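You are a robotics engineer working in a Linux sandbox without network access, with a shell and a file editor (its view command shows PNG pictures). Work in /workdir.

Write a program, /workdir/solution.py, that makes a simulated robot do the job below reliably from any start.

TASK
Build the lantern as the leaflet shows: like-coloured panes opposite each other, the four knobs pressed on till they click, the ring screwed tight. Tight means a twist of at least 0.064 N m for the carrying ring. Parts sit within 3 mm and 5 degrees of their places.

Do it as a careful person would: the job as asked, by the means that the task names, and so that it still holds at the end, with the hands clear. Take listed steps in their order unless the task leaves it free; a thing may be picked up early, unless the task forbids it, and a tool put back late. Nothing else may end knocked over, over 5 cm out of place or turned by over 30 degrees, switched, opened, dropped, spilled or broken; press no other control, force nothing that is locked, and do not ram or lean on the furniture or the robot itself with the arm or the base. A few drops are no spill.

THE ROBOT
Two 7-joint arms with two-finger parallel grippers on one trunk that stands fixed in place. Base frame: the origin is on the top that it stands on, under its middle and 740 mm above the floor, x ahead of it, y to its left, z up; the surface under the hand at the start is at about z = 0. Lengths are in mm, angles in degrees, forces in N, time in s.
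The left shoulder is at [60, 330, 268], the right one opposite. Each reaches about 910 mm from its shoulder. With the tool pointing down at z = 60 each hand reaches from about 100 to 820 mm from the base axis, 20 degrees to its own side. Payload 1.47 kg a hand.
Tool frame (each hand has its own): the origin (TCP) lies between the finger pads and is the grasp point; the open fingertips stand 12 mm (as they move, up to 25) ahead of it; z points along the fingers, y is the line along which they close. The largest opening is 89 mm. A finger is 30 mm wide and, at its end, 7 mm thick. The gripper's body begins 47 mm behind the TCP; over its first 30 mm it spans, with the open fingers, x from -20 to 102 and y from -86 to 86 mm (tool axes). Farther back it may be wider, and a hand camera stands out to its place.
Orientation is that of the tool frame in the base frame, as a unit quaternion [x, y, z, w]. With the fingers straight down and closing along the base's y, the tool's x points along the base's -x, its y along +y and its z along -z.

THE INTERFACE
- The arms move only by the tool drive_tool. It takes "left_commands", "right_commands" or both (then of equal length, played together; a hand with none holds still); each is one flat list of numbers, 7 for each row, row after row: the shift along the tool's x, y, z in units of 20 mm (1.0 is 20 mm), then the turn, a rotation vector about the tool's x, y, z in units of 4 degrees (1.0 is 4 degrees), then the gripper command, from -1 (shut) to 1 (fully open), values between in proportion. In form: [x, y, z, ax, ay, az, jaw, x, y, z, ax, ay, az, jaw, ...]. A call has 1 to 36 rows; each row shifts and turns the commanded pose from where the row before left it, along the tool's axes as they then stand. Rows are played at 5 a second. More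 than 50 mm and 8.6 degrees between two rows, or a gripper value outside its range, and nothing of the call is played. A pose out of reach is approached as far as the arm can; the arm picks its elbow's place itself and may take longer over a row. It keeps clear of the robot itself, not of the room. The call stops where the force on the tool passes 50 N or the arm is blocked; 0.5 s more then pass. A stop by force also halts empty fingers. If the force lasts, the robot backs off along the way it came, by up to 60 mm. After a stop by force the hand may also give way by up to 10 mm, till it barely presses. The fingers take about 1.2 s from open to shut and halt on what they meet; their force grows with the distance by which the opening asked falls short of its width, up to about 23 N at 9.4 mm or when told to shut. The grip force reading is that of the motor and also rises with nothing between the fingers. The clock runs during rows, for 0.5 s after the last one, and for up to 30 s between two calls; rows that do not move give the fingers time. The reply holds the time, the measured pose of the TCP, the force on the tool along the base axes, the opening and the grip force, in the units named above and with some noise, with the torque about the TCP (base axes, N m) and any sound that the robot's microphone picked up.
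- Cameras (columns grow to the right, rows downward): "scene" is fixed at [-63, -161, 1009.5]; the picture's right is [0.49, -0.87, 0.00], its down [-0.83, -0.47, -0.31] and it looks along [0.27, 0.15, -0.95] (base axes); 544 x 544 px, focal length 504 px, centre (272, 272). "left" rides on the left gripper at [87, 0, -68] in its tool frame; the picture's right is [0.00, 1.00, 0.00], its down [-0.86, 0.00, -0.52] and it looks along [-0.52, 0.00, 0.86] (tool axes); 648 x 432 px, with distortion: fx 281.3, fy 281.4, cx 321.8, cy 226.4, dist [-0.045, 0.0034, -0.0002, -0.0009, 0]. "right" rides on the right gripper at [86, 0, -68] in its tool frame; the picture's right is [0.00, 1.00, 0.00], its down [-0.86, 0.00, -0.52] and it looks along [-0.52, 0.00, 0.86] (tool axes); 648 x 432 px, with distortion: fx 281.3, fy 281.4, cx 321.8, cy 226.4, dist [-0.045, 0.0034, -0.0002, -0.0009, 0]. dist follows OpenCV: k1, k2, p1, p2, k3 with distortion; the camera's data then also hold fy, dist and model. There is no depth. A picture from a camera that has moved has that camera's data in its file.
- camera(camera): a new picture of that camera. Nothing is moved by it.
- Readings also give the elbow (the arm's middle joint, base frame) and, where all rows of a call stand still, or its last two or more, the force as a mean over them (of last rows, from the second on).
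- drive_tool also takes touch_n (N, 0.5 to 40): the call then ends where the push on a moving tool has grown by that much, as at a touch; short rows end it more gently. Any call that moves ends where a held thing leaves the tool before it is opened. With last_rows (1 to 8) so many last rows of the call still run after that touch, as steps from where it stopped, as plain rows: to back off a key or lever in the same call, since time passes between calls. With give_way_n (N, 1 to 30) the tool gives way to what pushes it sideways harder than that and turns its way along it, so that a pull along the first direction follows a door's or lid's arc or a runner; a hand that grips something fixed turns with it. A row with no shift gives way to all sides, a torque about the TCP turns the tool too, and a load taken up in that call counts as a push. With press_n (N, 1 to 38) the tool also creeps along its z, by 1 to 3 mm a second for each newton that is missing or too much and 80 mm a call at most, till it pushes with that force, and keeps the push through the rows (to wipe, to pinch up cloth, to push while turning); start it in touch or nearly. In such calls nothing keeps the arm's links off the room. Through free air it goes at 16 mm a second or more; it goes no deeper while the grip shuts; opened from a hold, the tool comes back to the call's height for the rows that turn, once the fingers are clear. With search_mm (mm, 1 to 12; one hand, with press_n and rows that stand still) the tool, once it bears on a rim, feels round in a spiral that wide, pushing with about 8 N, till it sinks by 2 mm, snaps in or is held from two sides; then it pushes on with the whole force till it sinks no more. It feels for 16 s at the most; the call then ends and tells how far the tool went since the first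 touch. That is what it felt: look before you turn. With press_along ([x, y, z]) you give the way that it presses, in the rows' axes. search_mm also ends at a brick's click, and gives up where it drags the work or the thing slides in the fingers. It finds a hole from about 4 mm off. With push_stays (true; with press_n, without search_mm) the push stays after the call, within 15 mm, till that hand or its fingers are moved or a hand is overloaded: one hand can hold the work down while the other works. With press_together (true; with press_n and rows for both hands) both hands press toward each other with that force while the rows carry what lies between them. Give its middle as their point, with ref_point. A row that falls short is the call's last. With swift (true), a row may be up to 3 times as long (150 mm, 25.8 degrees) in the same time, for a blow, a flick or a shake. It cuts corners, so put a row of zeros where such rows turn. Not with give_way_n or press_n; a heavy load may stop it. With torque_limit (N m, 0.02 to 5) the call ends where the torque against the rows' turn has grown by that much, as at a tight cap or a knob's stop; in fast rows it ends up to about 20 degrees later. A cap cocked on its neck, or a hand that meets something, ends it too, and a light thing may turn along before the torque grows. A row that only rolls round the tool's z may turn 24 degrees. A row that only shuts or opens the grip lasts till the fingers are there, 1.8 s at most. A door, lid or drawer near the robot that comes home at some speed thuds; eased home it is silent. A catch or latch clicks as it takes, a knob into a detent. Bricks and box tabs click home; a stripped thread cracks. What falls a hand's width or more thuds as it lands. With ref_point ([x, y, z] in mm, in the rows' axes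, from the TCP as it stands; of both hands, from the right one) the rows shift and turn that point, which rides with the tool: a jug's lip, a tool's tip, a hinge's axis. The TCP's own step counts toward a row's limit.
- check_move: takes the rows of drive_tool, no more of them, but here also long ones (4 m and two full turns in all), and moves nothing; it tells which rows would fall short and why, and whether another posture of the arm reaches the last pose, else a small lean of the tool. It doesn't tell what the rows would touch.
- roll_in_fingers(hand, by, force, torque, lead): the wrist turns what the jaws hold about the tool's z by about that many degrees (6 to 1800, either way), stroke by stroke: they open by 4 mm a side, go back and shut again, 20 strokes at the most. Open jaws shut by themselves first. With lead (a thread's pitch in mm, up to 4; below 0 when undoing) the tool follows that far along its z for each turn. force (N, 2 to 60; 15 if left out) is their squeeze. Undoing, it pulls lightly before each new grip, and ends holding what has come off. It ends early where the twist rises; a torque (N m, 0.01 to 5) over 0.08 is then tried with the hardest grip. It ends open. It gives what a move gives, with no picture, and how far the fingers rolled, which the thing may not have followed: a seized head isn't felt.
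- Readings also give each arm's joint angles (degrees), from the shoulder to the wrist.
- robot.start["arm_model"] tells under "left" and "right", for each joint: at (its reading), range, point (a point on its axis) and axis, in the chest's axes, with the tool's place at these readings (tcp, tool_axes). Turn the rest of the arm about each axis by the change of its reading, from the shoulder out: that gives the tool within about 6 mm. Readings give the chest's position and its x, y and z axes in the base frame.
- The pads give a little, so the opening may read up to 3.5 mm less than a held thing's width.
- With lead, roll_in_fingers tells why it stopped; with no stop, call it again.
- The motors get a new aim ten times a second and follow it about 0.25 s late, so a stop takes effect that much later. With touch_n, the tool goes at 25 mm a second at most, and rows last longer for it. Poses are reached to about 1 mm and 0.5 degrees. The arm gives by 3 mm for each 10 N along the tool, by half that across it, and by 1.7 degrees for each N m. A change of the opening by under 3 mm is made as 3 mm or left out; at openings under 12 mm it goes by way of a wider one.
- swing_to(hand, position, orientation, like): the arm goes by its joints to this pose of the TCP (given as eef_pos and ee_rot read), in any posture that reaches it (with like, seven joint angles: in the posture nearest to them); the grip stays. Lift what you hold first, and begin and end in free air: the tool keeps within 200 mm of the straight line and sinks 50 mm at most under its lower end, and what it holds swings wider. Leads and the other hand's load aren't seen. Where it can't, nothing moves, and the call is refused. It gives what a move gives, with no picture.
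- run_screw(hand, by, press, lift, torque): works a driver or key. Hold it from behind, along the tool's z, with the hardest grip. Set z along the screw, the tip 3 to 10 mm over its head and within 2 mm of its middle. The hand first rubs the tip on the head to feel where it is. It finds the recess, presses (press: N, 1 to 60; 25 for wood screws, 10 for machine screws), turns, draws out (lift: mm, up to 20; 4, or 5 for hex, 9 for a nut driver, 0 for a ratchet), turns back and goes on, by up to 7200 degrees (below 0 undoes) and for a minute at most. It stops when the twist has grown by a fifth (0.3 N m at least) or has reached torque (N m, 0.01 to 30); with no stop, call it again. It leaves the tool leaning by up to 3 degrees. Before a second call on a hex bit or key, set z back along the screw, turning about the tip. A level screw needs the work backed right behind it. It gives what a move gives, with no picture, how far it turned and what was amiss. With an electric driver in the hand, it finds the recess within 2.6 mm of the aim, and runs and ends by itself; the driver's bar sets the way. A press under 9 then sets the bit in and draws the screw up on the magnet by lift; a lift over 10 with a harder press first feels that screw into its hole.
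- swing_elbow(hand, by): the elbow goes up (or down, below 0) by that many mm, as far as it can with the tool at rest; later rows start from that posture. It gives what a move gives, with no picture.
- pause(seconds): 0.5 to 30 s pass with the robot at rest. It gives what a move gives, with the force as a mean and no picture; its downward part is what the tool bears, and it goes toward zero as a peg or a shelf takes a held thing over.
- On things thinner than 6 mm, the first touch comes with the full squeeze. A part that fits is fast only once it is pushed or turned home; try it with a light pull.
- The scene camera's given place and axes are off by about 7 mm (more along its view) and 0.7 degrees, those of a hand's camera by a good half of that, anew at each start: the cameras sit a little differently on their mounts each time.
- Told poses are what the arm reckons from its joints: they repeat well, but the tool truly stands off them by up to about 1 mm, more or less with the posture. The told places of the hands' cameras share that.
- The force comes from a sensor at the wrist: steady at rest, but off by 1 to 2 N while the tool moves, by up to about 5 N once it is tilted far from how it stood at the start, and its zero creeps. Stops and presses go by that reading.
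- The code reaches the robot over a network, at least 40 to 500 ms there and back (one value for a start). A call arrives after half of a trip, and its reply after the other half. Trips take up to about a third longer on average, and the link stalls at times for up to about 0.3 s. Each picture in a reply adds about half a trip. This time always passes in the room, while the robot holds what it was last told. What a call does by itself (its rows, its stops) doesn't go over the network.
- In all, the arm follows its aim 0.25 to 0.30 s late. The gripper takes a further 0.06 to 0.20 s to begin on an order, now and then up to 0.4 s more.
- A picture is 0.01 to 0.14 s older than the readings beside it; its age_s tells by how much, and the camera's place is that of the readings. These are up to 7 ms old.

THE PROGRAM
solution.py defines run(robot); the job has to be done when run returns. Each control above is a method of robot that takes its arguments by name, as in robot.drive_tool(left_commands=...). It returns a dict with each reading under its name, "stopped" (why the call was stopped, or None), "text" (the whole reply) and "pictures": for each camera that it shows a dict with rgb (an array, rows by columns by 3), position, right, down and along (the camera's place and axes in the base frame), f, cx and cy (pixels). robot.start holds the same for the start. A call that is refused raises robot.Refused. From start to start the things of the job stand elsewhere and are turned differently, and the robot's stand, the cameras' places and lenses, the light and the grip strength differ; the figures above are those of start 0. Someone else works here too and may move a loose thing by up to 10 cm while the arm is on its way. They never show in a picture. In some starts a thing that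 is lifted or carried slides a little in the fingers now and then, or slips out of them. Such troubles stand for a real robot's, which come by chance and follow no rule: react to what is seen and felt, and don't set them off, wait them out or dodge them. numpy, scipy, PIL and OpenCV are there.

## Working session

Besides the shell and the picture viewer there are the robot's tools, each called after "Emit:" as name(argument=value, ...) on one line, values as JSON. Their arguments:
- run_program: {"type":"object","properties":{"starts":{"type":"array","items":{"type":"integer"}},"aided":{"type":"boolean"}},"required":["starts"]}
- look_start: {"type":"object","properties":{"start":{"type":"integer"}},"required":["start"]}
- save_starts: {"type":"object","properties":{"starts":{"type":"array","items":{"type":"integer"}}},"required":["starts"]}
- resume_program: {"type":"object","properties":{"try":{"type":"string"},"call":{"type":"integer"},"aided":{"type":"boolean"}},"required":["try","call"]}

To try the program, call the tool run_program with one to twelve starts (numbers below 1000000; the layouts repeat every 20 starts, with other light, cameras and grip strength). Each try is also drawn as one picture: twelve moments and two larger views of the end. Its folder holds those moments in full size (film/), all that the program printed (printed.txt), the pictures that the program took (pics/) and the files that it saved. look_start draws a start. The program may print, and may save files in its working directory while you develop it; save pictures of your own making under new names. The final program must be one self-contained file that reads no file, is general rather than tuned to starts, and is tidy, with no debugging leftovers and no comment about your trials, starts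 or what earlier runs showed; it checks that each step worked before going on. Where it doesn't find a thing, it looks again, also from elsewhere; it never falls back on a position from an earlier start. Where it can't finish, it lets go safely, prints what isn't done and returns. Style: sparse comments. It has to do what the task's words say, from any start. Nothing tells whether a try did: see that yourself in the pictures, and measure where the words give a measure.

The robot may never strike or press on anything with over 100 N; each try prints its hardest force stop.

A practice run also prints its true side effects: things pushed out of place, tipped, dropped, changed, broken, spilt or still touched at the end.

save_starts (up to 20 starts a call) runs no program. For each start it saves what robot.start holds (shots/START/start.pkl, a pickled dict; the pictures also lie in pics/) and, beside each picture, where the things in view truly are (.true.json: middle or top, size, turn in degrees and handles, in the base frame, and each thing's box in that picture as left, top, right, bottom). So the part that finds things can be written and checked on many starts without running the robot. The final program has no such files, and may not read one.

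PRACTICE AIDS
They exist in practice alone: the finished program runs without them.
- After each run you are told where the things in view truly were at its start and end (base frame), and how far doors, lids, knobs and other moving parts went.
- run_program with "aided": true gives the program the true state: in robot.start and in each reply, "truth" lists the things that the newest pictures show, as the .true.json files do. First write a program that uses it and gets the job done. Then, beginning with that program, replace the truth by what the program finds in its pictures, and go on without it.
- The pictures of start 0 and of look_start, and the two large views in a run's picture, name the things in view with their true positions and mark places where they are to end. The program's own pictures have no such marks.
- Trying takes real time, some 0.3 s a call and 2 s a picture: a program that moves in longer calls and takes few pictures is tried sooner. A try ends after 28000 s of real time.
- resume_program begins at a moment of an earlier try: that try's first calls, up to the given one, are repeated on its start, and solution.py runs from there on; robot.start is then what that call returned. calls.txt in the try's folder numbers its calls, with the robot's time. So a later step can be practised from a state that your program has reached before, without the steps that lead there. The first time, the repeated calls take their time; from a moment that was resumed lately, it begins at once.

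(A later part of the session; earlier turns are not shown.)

```bash
cd /workdir && wc -l src/*.py && cat dev/mk.sh && cat src/p1*.py src/p2*.py
```

```text
  176 src/p1.py
  158 src/p2.py
  278 src/p3.py
  171 src/p4.py
  287 src/p5.py
  187 src/p6.py
  155 src/p7.py
  435 src/p8.py
 1847 total
#!/bin/bash
# dev/mk.sh [experiment]  -> solution.py with the dev lines
cd /workdir; cat src/p1.py dev/dbg.py $(ls src/p[2-9].py) $1 > solution.py; python3 -m py_compile solution.py
"""Builds the jali lantern: plinth, burner, posts, panes, roof, knobs and carrying ring.

Lengths are in mm and angles in degrees. A pose is a 4 x 4 matrix; a part's own frame has its
origin in the middle of its underside and z along its axis.
"""
from collections import namedtuple
from copy import copy
from functools import lru_cache
from itertools import chain, islice, product

import cv2
import numpy as np
from scipy.optimize import minimize
from scipy.spatial.transform import Rotation

UP = np.array([0.0, 0.0, 1.0])
CORNERS = list(product((1, -1), (-1, 1)))


class Failed(Exception):
    """A step did not work."""


# ---------------------------------------------------------------- geometry

def shift(x=0.0, y=0.0, z=0.0):
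    pose = np.eye(4)
    pose[:3, 3] = x, y, z
    return pose


def turn(x=0.0, y=0.0, z=0.0):
    pose = np.eye(4)
    pose[:3, :3] = cv2.Rodrigues(np.radians(np.array([x, y, z], float)))[0]
    return pose


def flat(x, y, z, yaw):
    return shift(x, y, z) @ turn(z=yaw)


def nudged(pose, step):
    return pose @ shift(*step[:3]) @ turn(*step[3:6])


def moved(pose, points):
    return np.asarray(points, float) @ pose[:3, :3].T + pose[:3, 3]


def inverse(pose):
    return np.linalg.inv(pose)


def length(vector):
    return np.linalg.norm(vector, axis=-1)


def heading(vector):
    return np.degrees(np.arctan2(vector[1], vector[0]))


def tilt(pose):
    return np.degrees(np.arccos(np.clip(pose[2, 2], -1, 1)))


def apart(a, b):
    return length(a[:3, 3] - b[:3, 3])


def rotation_between(a, b):
    return np.degrees(Rotation.from_matrix(a[:3, :3].T @ b[:3, :3]).as_rotvec())


def between(a, b, share):
    pose = a @ turn(*(rotation_between(a, b) * share))
    pose[:3, 3] += (b[:3, 3] - a[:3, 3]) * share
    return pose


def raised(pose, height):
    return shift(z=height) @ pose


def along(a, b, step):
    count = max(apart(a, b), 2.5 * length(rotation_between(a, b))) // step
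    return [between(a, b, share) for share in np.linspace(0, 1, int(count) + 2)]


def grid(*axes):
    return np.stack(np.meshgrid(*axes, indexing='ij'), -1).reshape(-1, len(axes))


def span(low, high, step):
    return np.linspace(low, high, int(np.ceil(abs(high - low) / step)) + 1)


def circle(radius, z, count=16):
    angle = np.arange(count) * 2 * np.pi / count
    return np.c_[radius * np.cos(angle), radius * np.sin(angle), np.full(count, z)]


class Box:
    """A box in a frame, its upright edges rounded; a cylinder when fully rounded."""

    def __init__(self, pose, x, y, z, rounding=0.0):
        limits = np.array([x, y, z], float)
        self.pose = pose @ shift(*limits.mean(1))
        self.half = np.abs(limits[:, 1] - limits[:, 0]) / 2
        self.rounding = rounding

    def distance(self, points):
        out = np.abs((points - self.pose[:3, 3]) @ self.pose[:3, :3]) - self.half
        x, y, z = out[..., 0] + self.rounding, out[..., 1] + self.rounding, out[..., 2]
        side = np.hypot(x.clip(0), y.clip(0)) + np.maximum(x, y).clip(None, 0) - self.rounding
        return np.hypot(side.clip(0), z.clip(0)) + np.maximum(side, z).clip(None, 0)

    def hides(self, origin, rays, margin, reach=np.inf):
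        start = (origin - self.pose[:3, 3]) @ self.pose[:3, :3]
        rate = 1 / (rays @ self.pose[:3, :3] + 1e-9)
        middle, half = -start * rate, (self.half + margin) * np.abs(rate)
        return (middle + half).min(-1).clip(None, reach) > (middle - half).max(-1).clip(0)


def block(pose, half, low, high):
    return Box(pose, (-half, half), (-half, half), (low, high))


def cylinder(pose, radius, low, high):
    return Box(pose, (-radius, radius), (-radius, radius), (low, high), radius)


# ---------------------------------------------------------------- the gripper

DOWN = turn(y=180)
CAMERA = shift(86.5, 0, -68) @ turn(y=-31.18) @ turn(z=90)


def fingertip(opening):
    """How far the fingertips stand ahead of the TCP."""
    return np.sqrt(55 ** 2 - (opening / 2 - 8.93) ** 2) - 30


def gripper_boxes(tool, opening):
    """The fingertips and fingers first, then the linkage, body, camera and wrist."""
    end, half, boxes = fingertip(opening), opening / 2, []
    for x, width, z in ((15.5, 7, (end - 10, end)), (16, 14, (end - 40, end - 10)), (12, 30, (end - 62, end - 34))):
        boxes += [Box(tool, (-x, x), (side * half, side * (half + width)), z) for side in (1, -1)]
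    reach = 54 + 0.36 * opening
    return boxes + [Box(tool, (-9, 9), (-reach, reach), (-72, -38)), Box(tool, (-24, 32), (-53, 53), (-160, -47)),
                    Box(tool, (-57, -24), (-30, 30), (-120, -83)), Box(tool, (32, 105), (-20, 20), (-100, -53)),
                    cylinder(tool, 40, -215, -110)]


@lru_cache(None)
def gripper_cloud(opening):
    """Points on the gripper's skin in the tool frame, and the room that each should keep."""
    points, room = [], []
    for index, box in enumerate(gripper_boxes(np.eye(4), opening)):
        step, margin = ((3.5, 0), (6, 1), (10, 3), (14, 7))[min(index // 2, 3)]
        cloud = moved(box.pose, grid(*[span(-half, half, step) for half in box.half]))
        cloud = cloud[np.abs(box.distance(cloud)) < step / 4]
        points.append(cloud)
        room.append(np.full(len(cloud), margin))
    return np.vstack(points), np.concatenate(room)


def clearance(points, room, boxes, most=40.0):
    """By how much the points stay clear of the boxes beyond the room they should keep."""
    low, high = (points - np.c_[room]).min(0), (points + np.c_[room]).max(0)
    for box in boxes:
        extent = np.abs(box.pose[:3, :3]) @ box.half + most
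        if (box.pose[:3, 3] + extent > low).all() and (box.pose[:3, 3] - extent < high).all():
            most = min(most, (box.distance(points) - room).min())
    return most


# ---------------------------------------------------------------- the arms

class Arm:
    """The kinematics of one arm, for many postures at once."""

    def __init__(self, model, chest):
        self.home, self.limits = np.array(model['at']), np.array(model['range'])
        self.points = np.array(model['point']) + chest
        self.axes = np.array(model['axis']) / length(model['axis'])[:, None]
        self.tool = shift(*(model['tcp'] + chest))
        self.tool[:3, :3] = Rotation.from_matrix(np.array(model['tool_axes']).T).as_matrix()

    def forward(self, joints):
        """The tool's poses, and a point on each joint's axis with that axis."""
        joints = np.atleast_2d(joints)
        poses, points, axes = np.tile(np.eye(4), (len(joints), 1, 1)), [], []
        for point, axis, angles in zip(self.points, self.axes, np.radians(joints - self.home).T):
            points.append(poses[:, :3, :3] @ point + poses[:, :3, 3])
            axes.append(poses[:, :3, :3] @ axis)
            cross, angles = np.cross(np.eye(3), axis), angles[:, None, None]
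            poses[:, :3, :3] = poses[:, :3, :3] @ (np.eye(3) + np.sin(angles) * cross + (1 - np.cos(angles)) * cross @ cross)
            poses[:, :3, 3] = points[-1] - poses[:, :3, :3] @ point
        return poses @ self.tool, np.stack(points, 1), np.stack(axes, 1)

    def strain(self, joints):
        """How awkward a posture is, and the slope of that."""
        low = np.maximum(0, self.limits[:, 0] + 25 - joints)
        high = np.maximum(0, joints - self.limits[:, 1] + 25)
        weights = np.array([0, 0.3, 1, 0, 0.1, 0, 0])
        return (weights * joints ** 2 + 8 * low ** 2 + 8 * high ** 2).sum(-1) / 1e3, weights * joints + 8 * (high - low)

    def solve(self, pose, seeds, rounds=40):
        joints = np.array(np.atleast_2d(seeds), float)
        for left in range(rounds, 0, -1):
            poses, points, axes = self.forward(joints)
            twist = Rotation.from_matrix(pose[:3, :3] @ poses[:, :3, :3].transpose(0, 2, 1)).as_rotvec()
            error = np.c_[pose[:3, 3] - poses[:, :3, 3], 200 * twist]
            slopes = np.concatenate([np.cross(axes, poses[:, None, :3, 3] - points), 200 * axes], 2)
            undo = slopes @ np.linalg.inv(slopes.transpose(0, 2, 1) @ slopes + 50 * np.eye(6))
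            change = np.degrees(undo @ error[..., None])
            if left > 6:
                ease = -0.25 * self.strain(joints)[1][..., None]
                change += np.clip(ease - undo @ slopes.transpose(0, 2, 1) @ ease, -60, 60)
            change = change[..., 0] * np.minimum(1, 20 / np.abs(change).max(1).clip(1e-9))
            joints = np.clip(joints + change, self.limits[:, 0] + 3, self.limits[:, 1] - 3)
        return joints[length(error) < 1]

    def postures(self, pose):
        """The distinct postures that reach a pose, the easiest first."""
        swivel = heading(pose[:3, 3] - 215 * pose[:3, 2] - self.points[0]) * self.axes[0, 2]
        wrists = ((0, 50), (0, -30), (90, 60), (-90, 60), (150, 60), (-150, 60))
        joints = self.solve(pose, [(swivel, 0, 0, 120, *wrist, roll) for wrist in wrists for roll in (-120, 0, 120)])
        found = []
        for posture in joints[np.argsort(self.strain(joints)[0])]:
            if all(np.abs(posture - other).max() > 25 for other in found):
                found.append(posture)
        return found

    def spine(self, joints):
        """Points along the upper arm and along the forearm and wrist."""
        points = self.forward(joints)[1][0]
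        share = np.linspace(0, 1, 9)[:, None]
        return points[1] + share * (points[3] - points[1]), np.vstack([points[3] + share * (points[5] - points[3]), points[6]])


class Hand:
    """One hand: its readings, the pose it was last told and what it holds."""

    def __init__(self, robot, name):
        self.robot, self.name = robot, name
        self.side = 1 if name == 'left' else -1
        self.arm = Arm(robot.start['arm_model'][name], np.array(robot.start['chest position']))
        self.base = self.arm.points[0]
        self.lens = Lens()
        self.part = self.held = None
        self.way_out, self.known_postures, self.parked, self.heard = [], {}, False, ''
        self.read(robot.start)
        self.aim = self.pose
        self.jaw = float(np.clip((self.opening - 43.9) / 44.9, -1, 1))

    def read(self, reply):
        self.pose = shift(*reply[self.name + '_eef_pos'])
        self.pose[:3, :3] = Rotation.from_quat(reply[self.name + '_ee_rot']).as_matrix()
        self.joints = np.array(reply[self.name + '_joint angles'])
        self.opening = reply[self.name + '_opening']
        self.force = np.array(reply[self.name + '_wrist_force'])
        self.torque = np.array(reply[self.name + '_ft_torque'])
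        self.stopped = reply.get('stopped')
        self.heard += ' '.join(line for line in reply.get('text', '').splitlines() if line.startswith('heard'))
        self.reply = reply  #D

    def postures(self, pose):
        """Postures for this pose or one very like it."""
        key = tuple(np.round(np.r_[pose[:3, 3] / 14, pose[:3, :3].ravel() * 14]))
        if key not in self.known_postures:
            self.known_postures[key] = self.arm.postures(pose)
        return self.known_postures[key]

    def effort(self, joints):
        return np.abs(joints - self.joints).max() / 100 + 1.5 * self.parked

    def rows(self, start, end, step, twist):
        change = rotation_between(start, end)
        count = int(np.ceil(max(1, apart(start, end) / step, length(change) / twist)))
        move = (end[:3, 3] - start[:3, 3]) / count / 20
        return [[*(move @ between(start, end, i / count)[:3, :3]), *(change / count / 4), self.jaw] for i in range(count)]

    def still(self, count):
        return [[0] * 6 + [self.jaw]] * count

    def drive(self, rows, **options):
        for first in range(0, len(rows), 36):
            commands = {self.name + '_commands': [float(value) for row in rows[first:first + 36] for value in row]}
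            self.read(self.robot.drive_tool(**commands, **options))
            note(self, options)  #D
            if self.stopped:
                self.aim = self.pose
                break

    def go(self, pose, step=30, twist=8, wait=0, **options):
        rows = self.rows(self.aim, pose, step, twist) + self.still(wait)
        self.aim = pose
        self.drive(rows, **options)

    def can_go(self, *poses):
        rows = [row for a, b in zip((self.aim,) + poses, poses) for row in self.rows(a, b, 120, 30)]
        reply = self.robot.check_move(**{self.name + '_commands': [float(value) for row in rows for value in row]})
        log('   check', reply['text']) if 'fall short' in reply['text'] else None  #D
        return self.name + ' hand would fall short' not in reply

    def grip(self, width):
        self.jaw = float(np.clip((width - 43.9) / 44.9, -1, 1)) if width else -1.0
        self.drive(self.still(1))

    def open(self, width):
        if abs(self.opening - width) > 2:
            self.grip(width)

    def swing(self, pose, joints):
        try:
            self.read(self.robot.swing_to(hand=self.name, position=pose[:3, 3].tolist(), like=joints.tolist(),
                                          orientation=Rotation.from_matrix(pose[:3, :3]).as_quat().tolist()))
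        except self.robot.Refused as error:
            log('   refused', joints.round(), error)  #D
            return False
        self.aim = self.pose if self.stopped else pose
        note(self, {'swing': joints.round().tolist()})  #D
        return not self.stopped

    def look(self, tag=''):
        """A picture; the hand must be at rest and touch nothing."""
        reply = self.robot.camera(camera=self.name)
        view = View(reply['pictures'][self.name], self.lens, self.pose[:3, 3], self.opening)
        self.aim = view.tool
        keep(self, reply, view, tag)  #D
        return view
```

```bash
cd /workdir && cat src/p3*.py
```

```text
# ---------------------------------------------------------------- pictures

class Lens:
    """Corrections to the told place of a hand's camera."""

    def __init__(self):
        self.fix = np.zeros(6)
        self.offsets = []
        self.felt = np.array([-0.38, -0.25, 4.1])


def ramp(value, low, high):
    return np.clip((value - low) / (high - low), 0, 1)


class View:
    """One picture of a hand's camera."""

    def __init__(self, picture, lens, tcp, opening):
        self.rgb = picture['rgb']  #D
        self.image = cv2.GaussianBlur(picture['rgb'].astype(np.float32), (0, 0), 0.6)
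        self.focal = np.array([picture['f'], picture.get('fy', picture['f'])], float)
        self.centre = np.array([picture['cx'], picture['cy']], float)
        self.dist = np.array(picture.get('dist', np.zeros(5)), float)
        told = shift(*picture['position'])
        axes = np.array([picture['right'], picture['down'], picture['along']]).T
        told[:3, :3] = Rotation.from_matrix(axes).as_matrix()
        self.told = told @ inverse(CAMERA)
        self.lens, self.opening = lens, opening
        lens.offsets.append(self.told[:3, 3] - tcp)
        self.classify()
        self.place()

    def place(self, fix=None):
        fix = self.lens.fix if fix is None else fix
        self.tool = shift(*-np.median(self.lens.offsets, 0)) @ self.told
        pose = nudged(self.tool @ shift(*CAMERA[:3, 3]), fix)
        self.origin, self.axes = pose[:3, 3], pose[:3, :3] @ CAMERA[:3, :3]
        return self

    def classify(self):
        """Maps of the materials, with the felt's colour as the white balance."""
        levels = np.log(self.image + 4)
        tone = np.dstack([levels[..., 0] - levels[..., 1], levels[..., 2] - levels[..., 1], levels[..., 1]])
        green = (tone[..., 0] < -0.22) & (tone[..., 1] > -0.45) & (tone[..., 2] > 3.2)
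        if green.mean() > 0.08:
            self.lens.felt = np.median(tone[green], 0)
        red, blue, light = np.moveaxis(tone - self.lens.felt, 2, 0)
        ground = green | (np.abs(red - 0.58) < 0.05) & (np.abs(blue - 0.05) < 0.05)
        if ground.mean() > 0.03:
            light = light - np.median(light[ground])
        felt, copper = ramp(red, 0.3, 0.16), ramp(red, 0.75, 0.9)
        grey = ramp(blue, 0.1, 0.2) * ramp(self.image[..., 1], 225, 190)
        gold = 0.6 * np.clip((0.63 - red - blue) / 0.21, -1, 1.3) + 0.4 * np.clip(light / 0.8, -0.3, 2)
        gold = np.maximum(gold, ramp(self.image[..., 1], 190, 225)) * (1 - felt) * (1 - copper) * (1 - grey)
        maps = {'felt': 2 * felt - 1, 'dark': 2 * ramp(light, -0.35, -0.75) - 1, 'red': red,
                'white': 2 * ramp(np.abs(red - 0.38) + np.abs(blue - 0.26), 0.2, 0.1) * ramp(light, 0.1, 0.4) - 1,
                'gold': gold * ramp(light, -0.9, -0.3), 'copper': (2 * copper - 1) * ramp(light, -1.6, -1.0)}
        for outline in cv2.findContours((maps['copper'] > 0.3).astype(np.uint8), cv2.RETR_EXTERNAL, cv2.CHAIN_APPROX_SIMPLE)[0]:
            cv2.drawContours(maps['copper'], [outline], -1, 1, cv2.FILLED)
        maps['brass'] = 2 * ramp(maps['gold'], 0.2, 0.7) - 1
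        self.maps = {name: values.astype(np.float32) for name, values in maps.items()}

    def project(self, points):
        seen = (points - self.origin) @ self.axes
        plane = seen[..., :2] / seen[..., 2:].clip(1)
        x, y = plane[..., :1], plane[..., 1:]
        r = (x * x + y * y).clip(0, 4)
        k1, k2, p1, p2, k3 = self.dist
        skew = np.concatenate([2 * p1 * x * y + p2 * (r + 2 * x * x), p1 * (r + 2 * y * y) + 2 * p2 * x * y], -1)
        return (plane * (1 + r * (k1 + r * (k2 + r * k3))) + skew) * self.focal + self.centre

    def rays(self, pixels):
        plane = ((np.asarray(pixels, float) - self.centre) / self.focal).reshape(-1, 1, 2)
        plane = cv2.undistortPoints(plane, np.eye(3), self.dist).reshape(-1, 2)
        return np.c_[plane, np.ones(len(plane))] @ self.axes.T

    def on_level(self, pixels, z):
        rays = self.rays(pixels)
        return self.origin + rays * (z - self.origin[2]) / rays[:, 2:].clip(None, -1e-3)

    def inside(self, pixels, margin=4):
        return ((pixels > margin) & (pixels < np.array(self.image.shape[1::-1]) - margin - 1)).all(-1)

    def sample(self, image, pixels):
        pixels = np.atleast_3d(pixels if pixels.ndim == 3 else pixels[None]).clip(-9, 9999).astype(np.float32)
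        return cv2.remap(image, pixels, None, cv2.INTER_LINEAR)

    def shows(self, points, boxes):
        """Which of the points lie in the picture and behind neither the fingers nor a box."""
        shown = self.inside(self.project(points), 8) & ((points - self.origin) @ self.axes[:, 2] > 30)
        for box in list(boxes) + self.fingers():
            shown &= ~box.hides(self.origin, points - self.origin, 0, 0.97)
        return shown

    def fingers(self):
        return gripper_boxes(self.tool, self.opening)[:6]

    def hidden(self, boxes, margin):
        """Which pixels show one of the boxes."""
        rows, columns = self.image.shape[:2]
        rays = self.rays(grid(np.arange(0.5, rows, 2), np.arange(0.5, columns, 2))[:, ::-1])
        rays /= length(rays)[:, None]
        mask = np.zeros(len(rays), np.uint8)
        for box in boxes:
            towards = box.pose[:3, 3] - self.origin
            near = (rays @ towards) ** 2 > towards @ towards - length(box.half + margin) ** 2
            mask[near] |= box.hides(self.origin, rays[near], margin)
        return cv2.resize(mask.reshape(-1, (columns + 1) // 2), (columns, rows), interpolation=cv2.INTER_NEAREST) > 0


# ---------------------------------------------------------------- fitting edges

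def line(a, b, step=1.5, gap=0.0):
    """Points on an edge: each row holds a place and the edge's direction."""
    a, b = np.array(a, float), np.array(b, float)
    way = (b - a) / length(b - a)
    places = a + span(gap, length(b - a) - gap, step)[:, None] * way
    return np.c_[places, np.tile(way, (len(places), 1))]


def rectangle(x, y, z, step, gap=1.5):
    corners = [(x[0], y[0], z), (x[1], y[0], z), (x[1], y[1], z), (x[0], y[1], z)]
    return np.vstack([line(a, b, step, gap) for a, b in zip(corners, corners[1:] + corners[:1])])


def rim(radius, z, count, x=0.0, y=0.0):
    around = circle(1, 0, count)
    return np.c_[around * radius + (x, y, z), np.cross(UP, around)]


def placed(pose, edges):
    return np.c_[moved(pose, edges[:, :3]), edges[:, 3:] @ pose[:3, :3].T]


def finger_edges(opening):
    end, edges = fingertip(opening), []
    for side in (1, -1):
        inner, outer = side * (opening / 2 + 0.12), side * (opening / 2 + 6.97)
        edges += [line((15.07, inner + 2.9 * side, end - 1.73), (15.07, outer - side, end - 1.73), 0.6),
                  line((16, outer, end - 4), (16, outer, end - 11)),
                  line((11, inner, end - 1.41), (-10, inner, end - 1.41), 2.4),
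                  line((-14.71, inner, end - 6), (-14.71, inner, end - 30), 2.7)]
    return np.vstack(edges)


def normals(view, edges):
    pixels = view.project(edges[:, :3])
    way = view.project(edges[:, :3] + 0.2 * edges[:, 3:]) - pixels
    return pixels, way[:, ::-1] * (1, -1) / (length(way)[:, None] + 1e-9)


def find_edges(view, edges, reach):
    """The strongest step within reach of each edge point: its pixel, normal and weight."""
    pixels, across = normals(view, edges)
    steps = np.arange(-reach - 1, reach + 1.01, 0.5)
    profile = view.sample(view.image, pixels[:, None] + steps[None, :, None] * across[:, None])
    slope, steps = length(profile[:, 2:] - profile[:, :-2]), steps[1:-1]
    best = np.argmax((slope * np.exp(-0.5 * (steps / reach) ** 2))[:, 1:-1], 1) + 1
    a, b, c = (slope[np.arange(len(best)), best + k] for k in (-1, 0, 1))
    offset = steps[best] + 0.5 * np.clip(0.5 * (a - c) / np.minimum(a - 2 * b + c, -1e-3), -1, 1)
    good = view.inside(pixels, reach + 2) & (b > 5) & (b >= a) & (b >= c)
    return pixels + offset[:, None] * across, across, good * np.minimum(1, b / 15)


def fit_edges(views, model, guess, spread, reaches=(5, 3, 2, 2)):
    """Fits model(parameters, view) to the pictures; also gives the share of its edges that is matched."""
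    values, prior = np.array(guess, float), 1 / np.array(spread, float) ** 2
    for reach in reaches:
        found = [find_edges(view, model(values, view), reach) for view in views]
        trust = np.concatenate([weight for _, _, weight in found])

        def errors(trial):
            places = [view.project(model(trial, view)[:, :3]) for view in views]
            return np.concatenate([((at - seen) * across).sum(1) for at, (seen, across, _) in zip(places, found)])

        error = errors(values)
        slopes = np.array([errors(values + step) - error for step in np.eye(len(values)) * 0.01]) / 0.01
        change = np.zeros(len(values))
        for _ in range(6):
            weighted = slopes * trust / (1 + ((error + change @ slopes) * 4 / reach) ** 2)
            change = -np.linalg.solve(weighted @ slopes.T + np.diag(prior), weighted @ error + (values - guess) * prior)
        values = values + change
    return values, np.mean((np.abs(errors(values)) < 0.8) & (trust > 0.3))


def fit_pose(views, edges, pose, spread, reaches=(5, 3, 2, 2)):
    step, matched = fit_edges(views, lambda step, view: placed(nudged(pose, step), edges), np.zeros(6), spread, reaches)
    return nudged(pose, step), matched


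def best_offset(views, edges, offsets):
    """The offset that lays the edges on the strongest steps of the pictures."""
    score = 0
    for view in views:
        across = normals(view, edges)[1]
        pixels = view.project(edges[None, :, :3] + offsets[:, None])
        slope = length(view.sample(view.image, pixels + across) - view.sample(view.image, pixels - across))
        score = score + (np.minimum(slope, 40) * view.inside(pixels)).sum(1)
    return offsets[np.argmax(score)]


def seek_pose(view, edges, pose, reach, spread, boxes=(), reaches=(4, 3, 2, 2)):
    """Fits the edges that the picture can show, after a search so far along each of the pose's axes."""
    edges = edges[view.shows(moved(pose, edges[:, :3]), boxes)]
    if len(edges) < 20:
        return pose, 0.0
    offsets = grid(*[span(-size, size, 0.6) for size in reach])
    pose = shift(*best_offset([view], placed(pose, edges), offsets @ pose[:3, :3].T)) @ pose
    return fit_pose([view], edges, pose, spread, reaches)


def seek_bowl(view, pose, reach, leans):
    """Fits the burner's rim and as much of its floor as shows through the rim, from several starting leans."""
    floor, fits = rim(14.85, 17, 70), []
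    for x, y in leans:
        start = pose @ shift(z=28) @ turn(x, y) @ shift(z=-28)
        eye = moved(inverse(start), view.origin)
        crossing = floor[:, :2] + (eye[:2] - floor[:, :2]) * 15 / (eye[2] - 17)
        edges = np.vstack([rim(20.85, 32, 30), rim(19.35, 32, 30), floor[length(crossing) < 18]])
        fits.append(seek_pose(view, edges, start, reach, [2, 2, 2, 4, 4, 0.01], reaches=(3, 2, 1.5, 1.5)))
    return max(fits, key=lambda fit: fit[1])


PLINTH_HEIGHT = 38
PLINTH_EDGES = np.vstack([rectangle((-56.05, 56.05), (-56.05, 56.05), PLINTH_HEIGHT, 4)] + [
    rectangle((43 * i - 5.25, 43 * i + 5.25), (43 * j - 5.25, 43 * j + 5.25), PLINTH_HEIGHT, 1.5) for i, j in CORNERS])
ROOF_EDGES = np.vstack([rectangle((-56, 56), (-56, 56), 3, 4)] + [rim(3.9, 3, 14, 43 * i, 43 * j) for i, j in CORNERS])
POST_TOP_EDGES = np.vstack([rectangle((3.5 * i, 6.1 * i), (3.5 * j, 6.1 * j), 110, 0.7, 0.6) for i, j in CORNERS])
# Posts and panes are seen from their +x side.
POST_EDGES = np.vstack([POST_TOP_EDGES] + [edge for y in (1, -1) for edge in (
    line((7, 7 * y, 40), (7, 7 * y, 75), 5), line((7, 2.6 * y, 106.5), (7, 6.4 * y, 106.5), 0.4),
    line((7, 7 * y, 106.5), (6.1, 6.1 * y, 110), 0.7, 0.5), line((7, 2 * y, 106.5), (6.1, 3.5 * y, 110), 0.7, 0.5))])
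PANE_TOP_EDGES = np.vstack([line((-37, y, 93), (37, y, 93), 5) for y in (1.5, -1.5)]
                           + [line((x, -0.6, 93), (x, 0.6, 93), 0.15) for x in (39, -39)])
PANE_EDGES = np.vstack([PANE_TOP_EDGES, line((39, -0.6, 0), (39, 0.6, 0), 0.15)]
                       + [line((39, y, 3), (39, y, 90), 6) for y in (1.5, -1.5)])


def calibrate_on_fingers(lens, views):
    """Finds where the camera sits on its mount from the fingers' outline."""
    offsets = grid(*[span(-12, 12, 1)] * 3)
    score = 0
    for view in views:
        edges = placed(view.place(np.zeros(6)).tool, finger_edges(view.opening))
        across = normals(view, edges)[1] * 2
        pixels = view.project(edges[None, :, :3] - (offsets @ view.tool[:3, :3].T)[:, None])
        step = length(view.sample(view.image, pixels + across) - view.sample(view.image, pixels - across))
        score = score + np.minimum(step, 30).sum(1)

    def model(fix, view):
        return placed(view.place(fix).tool, finger_edges(view.opening))

    fits = []
    for _ in range(4):
        best = offsets[np.argmax(score)]
        score[length(offsets - best) < 4] = 0
        fits.append(fit_edges(views, model, [*best, 0, 0, 0], [5] * 3 + [0.5] * 3, (4, 3, 2, 2)))
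    lens.fix, matched = max(fits, key=lambda fit: fit[1])
    for view in views:
        view.place()
    return matched


def calibrate_on_plinth(lens, views, plinth):
    """Refines the camera's place and the plinth's pose together."""
    def model(values, view):
        view.place(values[6:])
        fingers = placed(view.tool, finger_edges(view.opening))
        return np.vstack([placed(nudged(plinth, values), PLINTH_EDGES), fingers])

    values, matched = fit_edges(views, model, [0] * 6 + list(lens.fix), [5, 5, 3, 1, 1, 3] + [3] * 3 + [1] * 3)
    lens.fix = values[6:]
    for view in views:
        view.place()
    return nudged(plinth, values), matched
```

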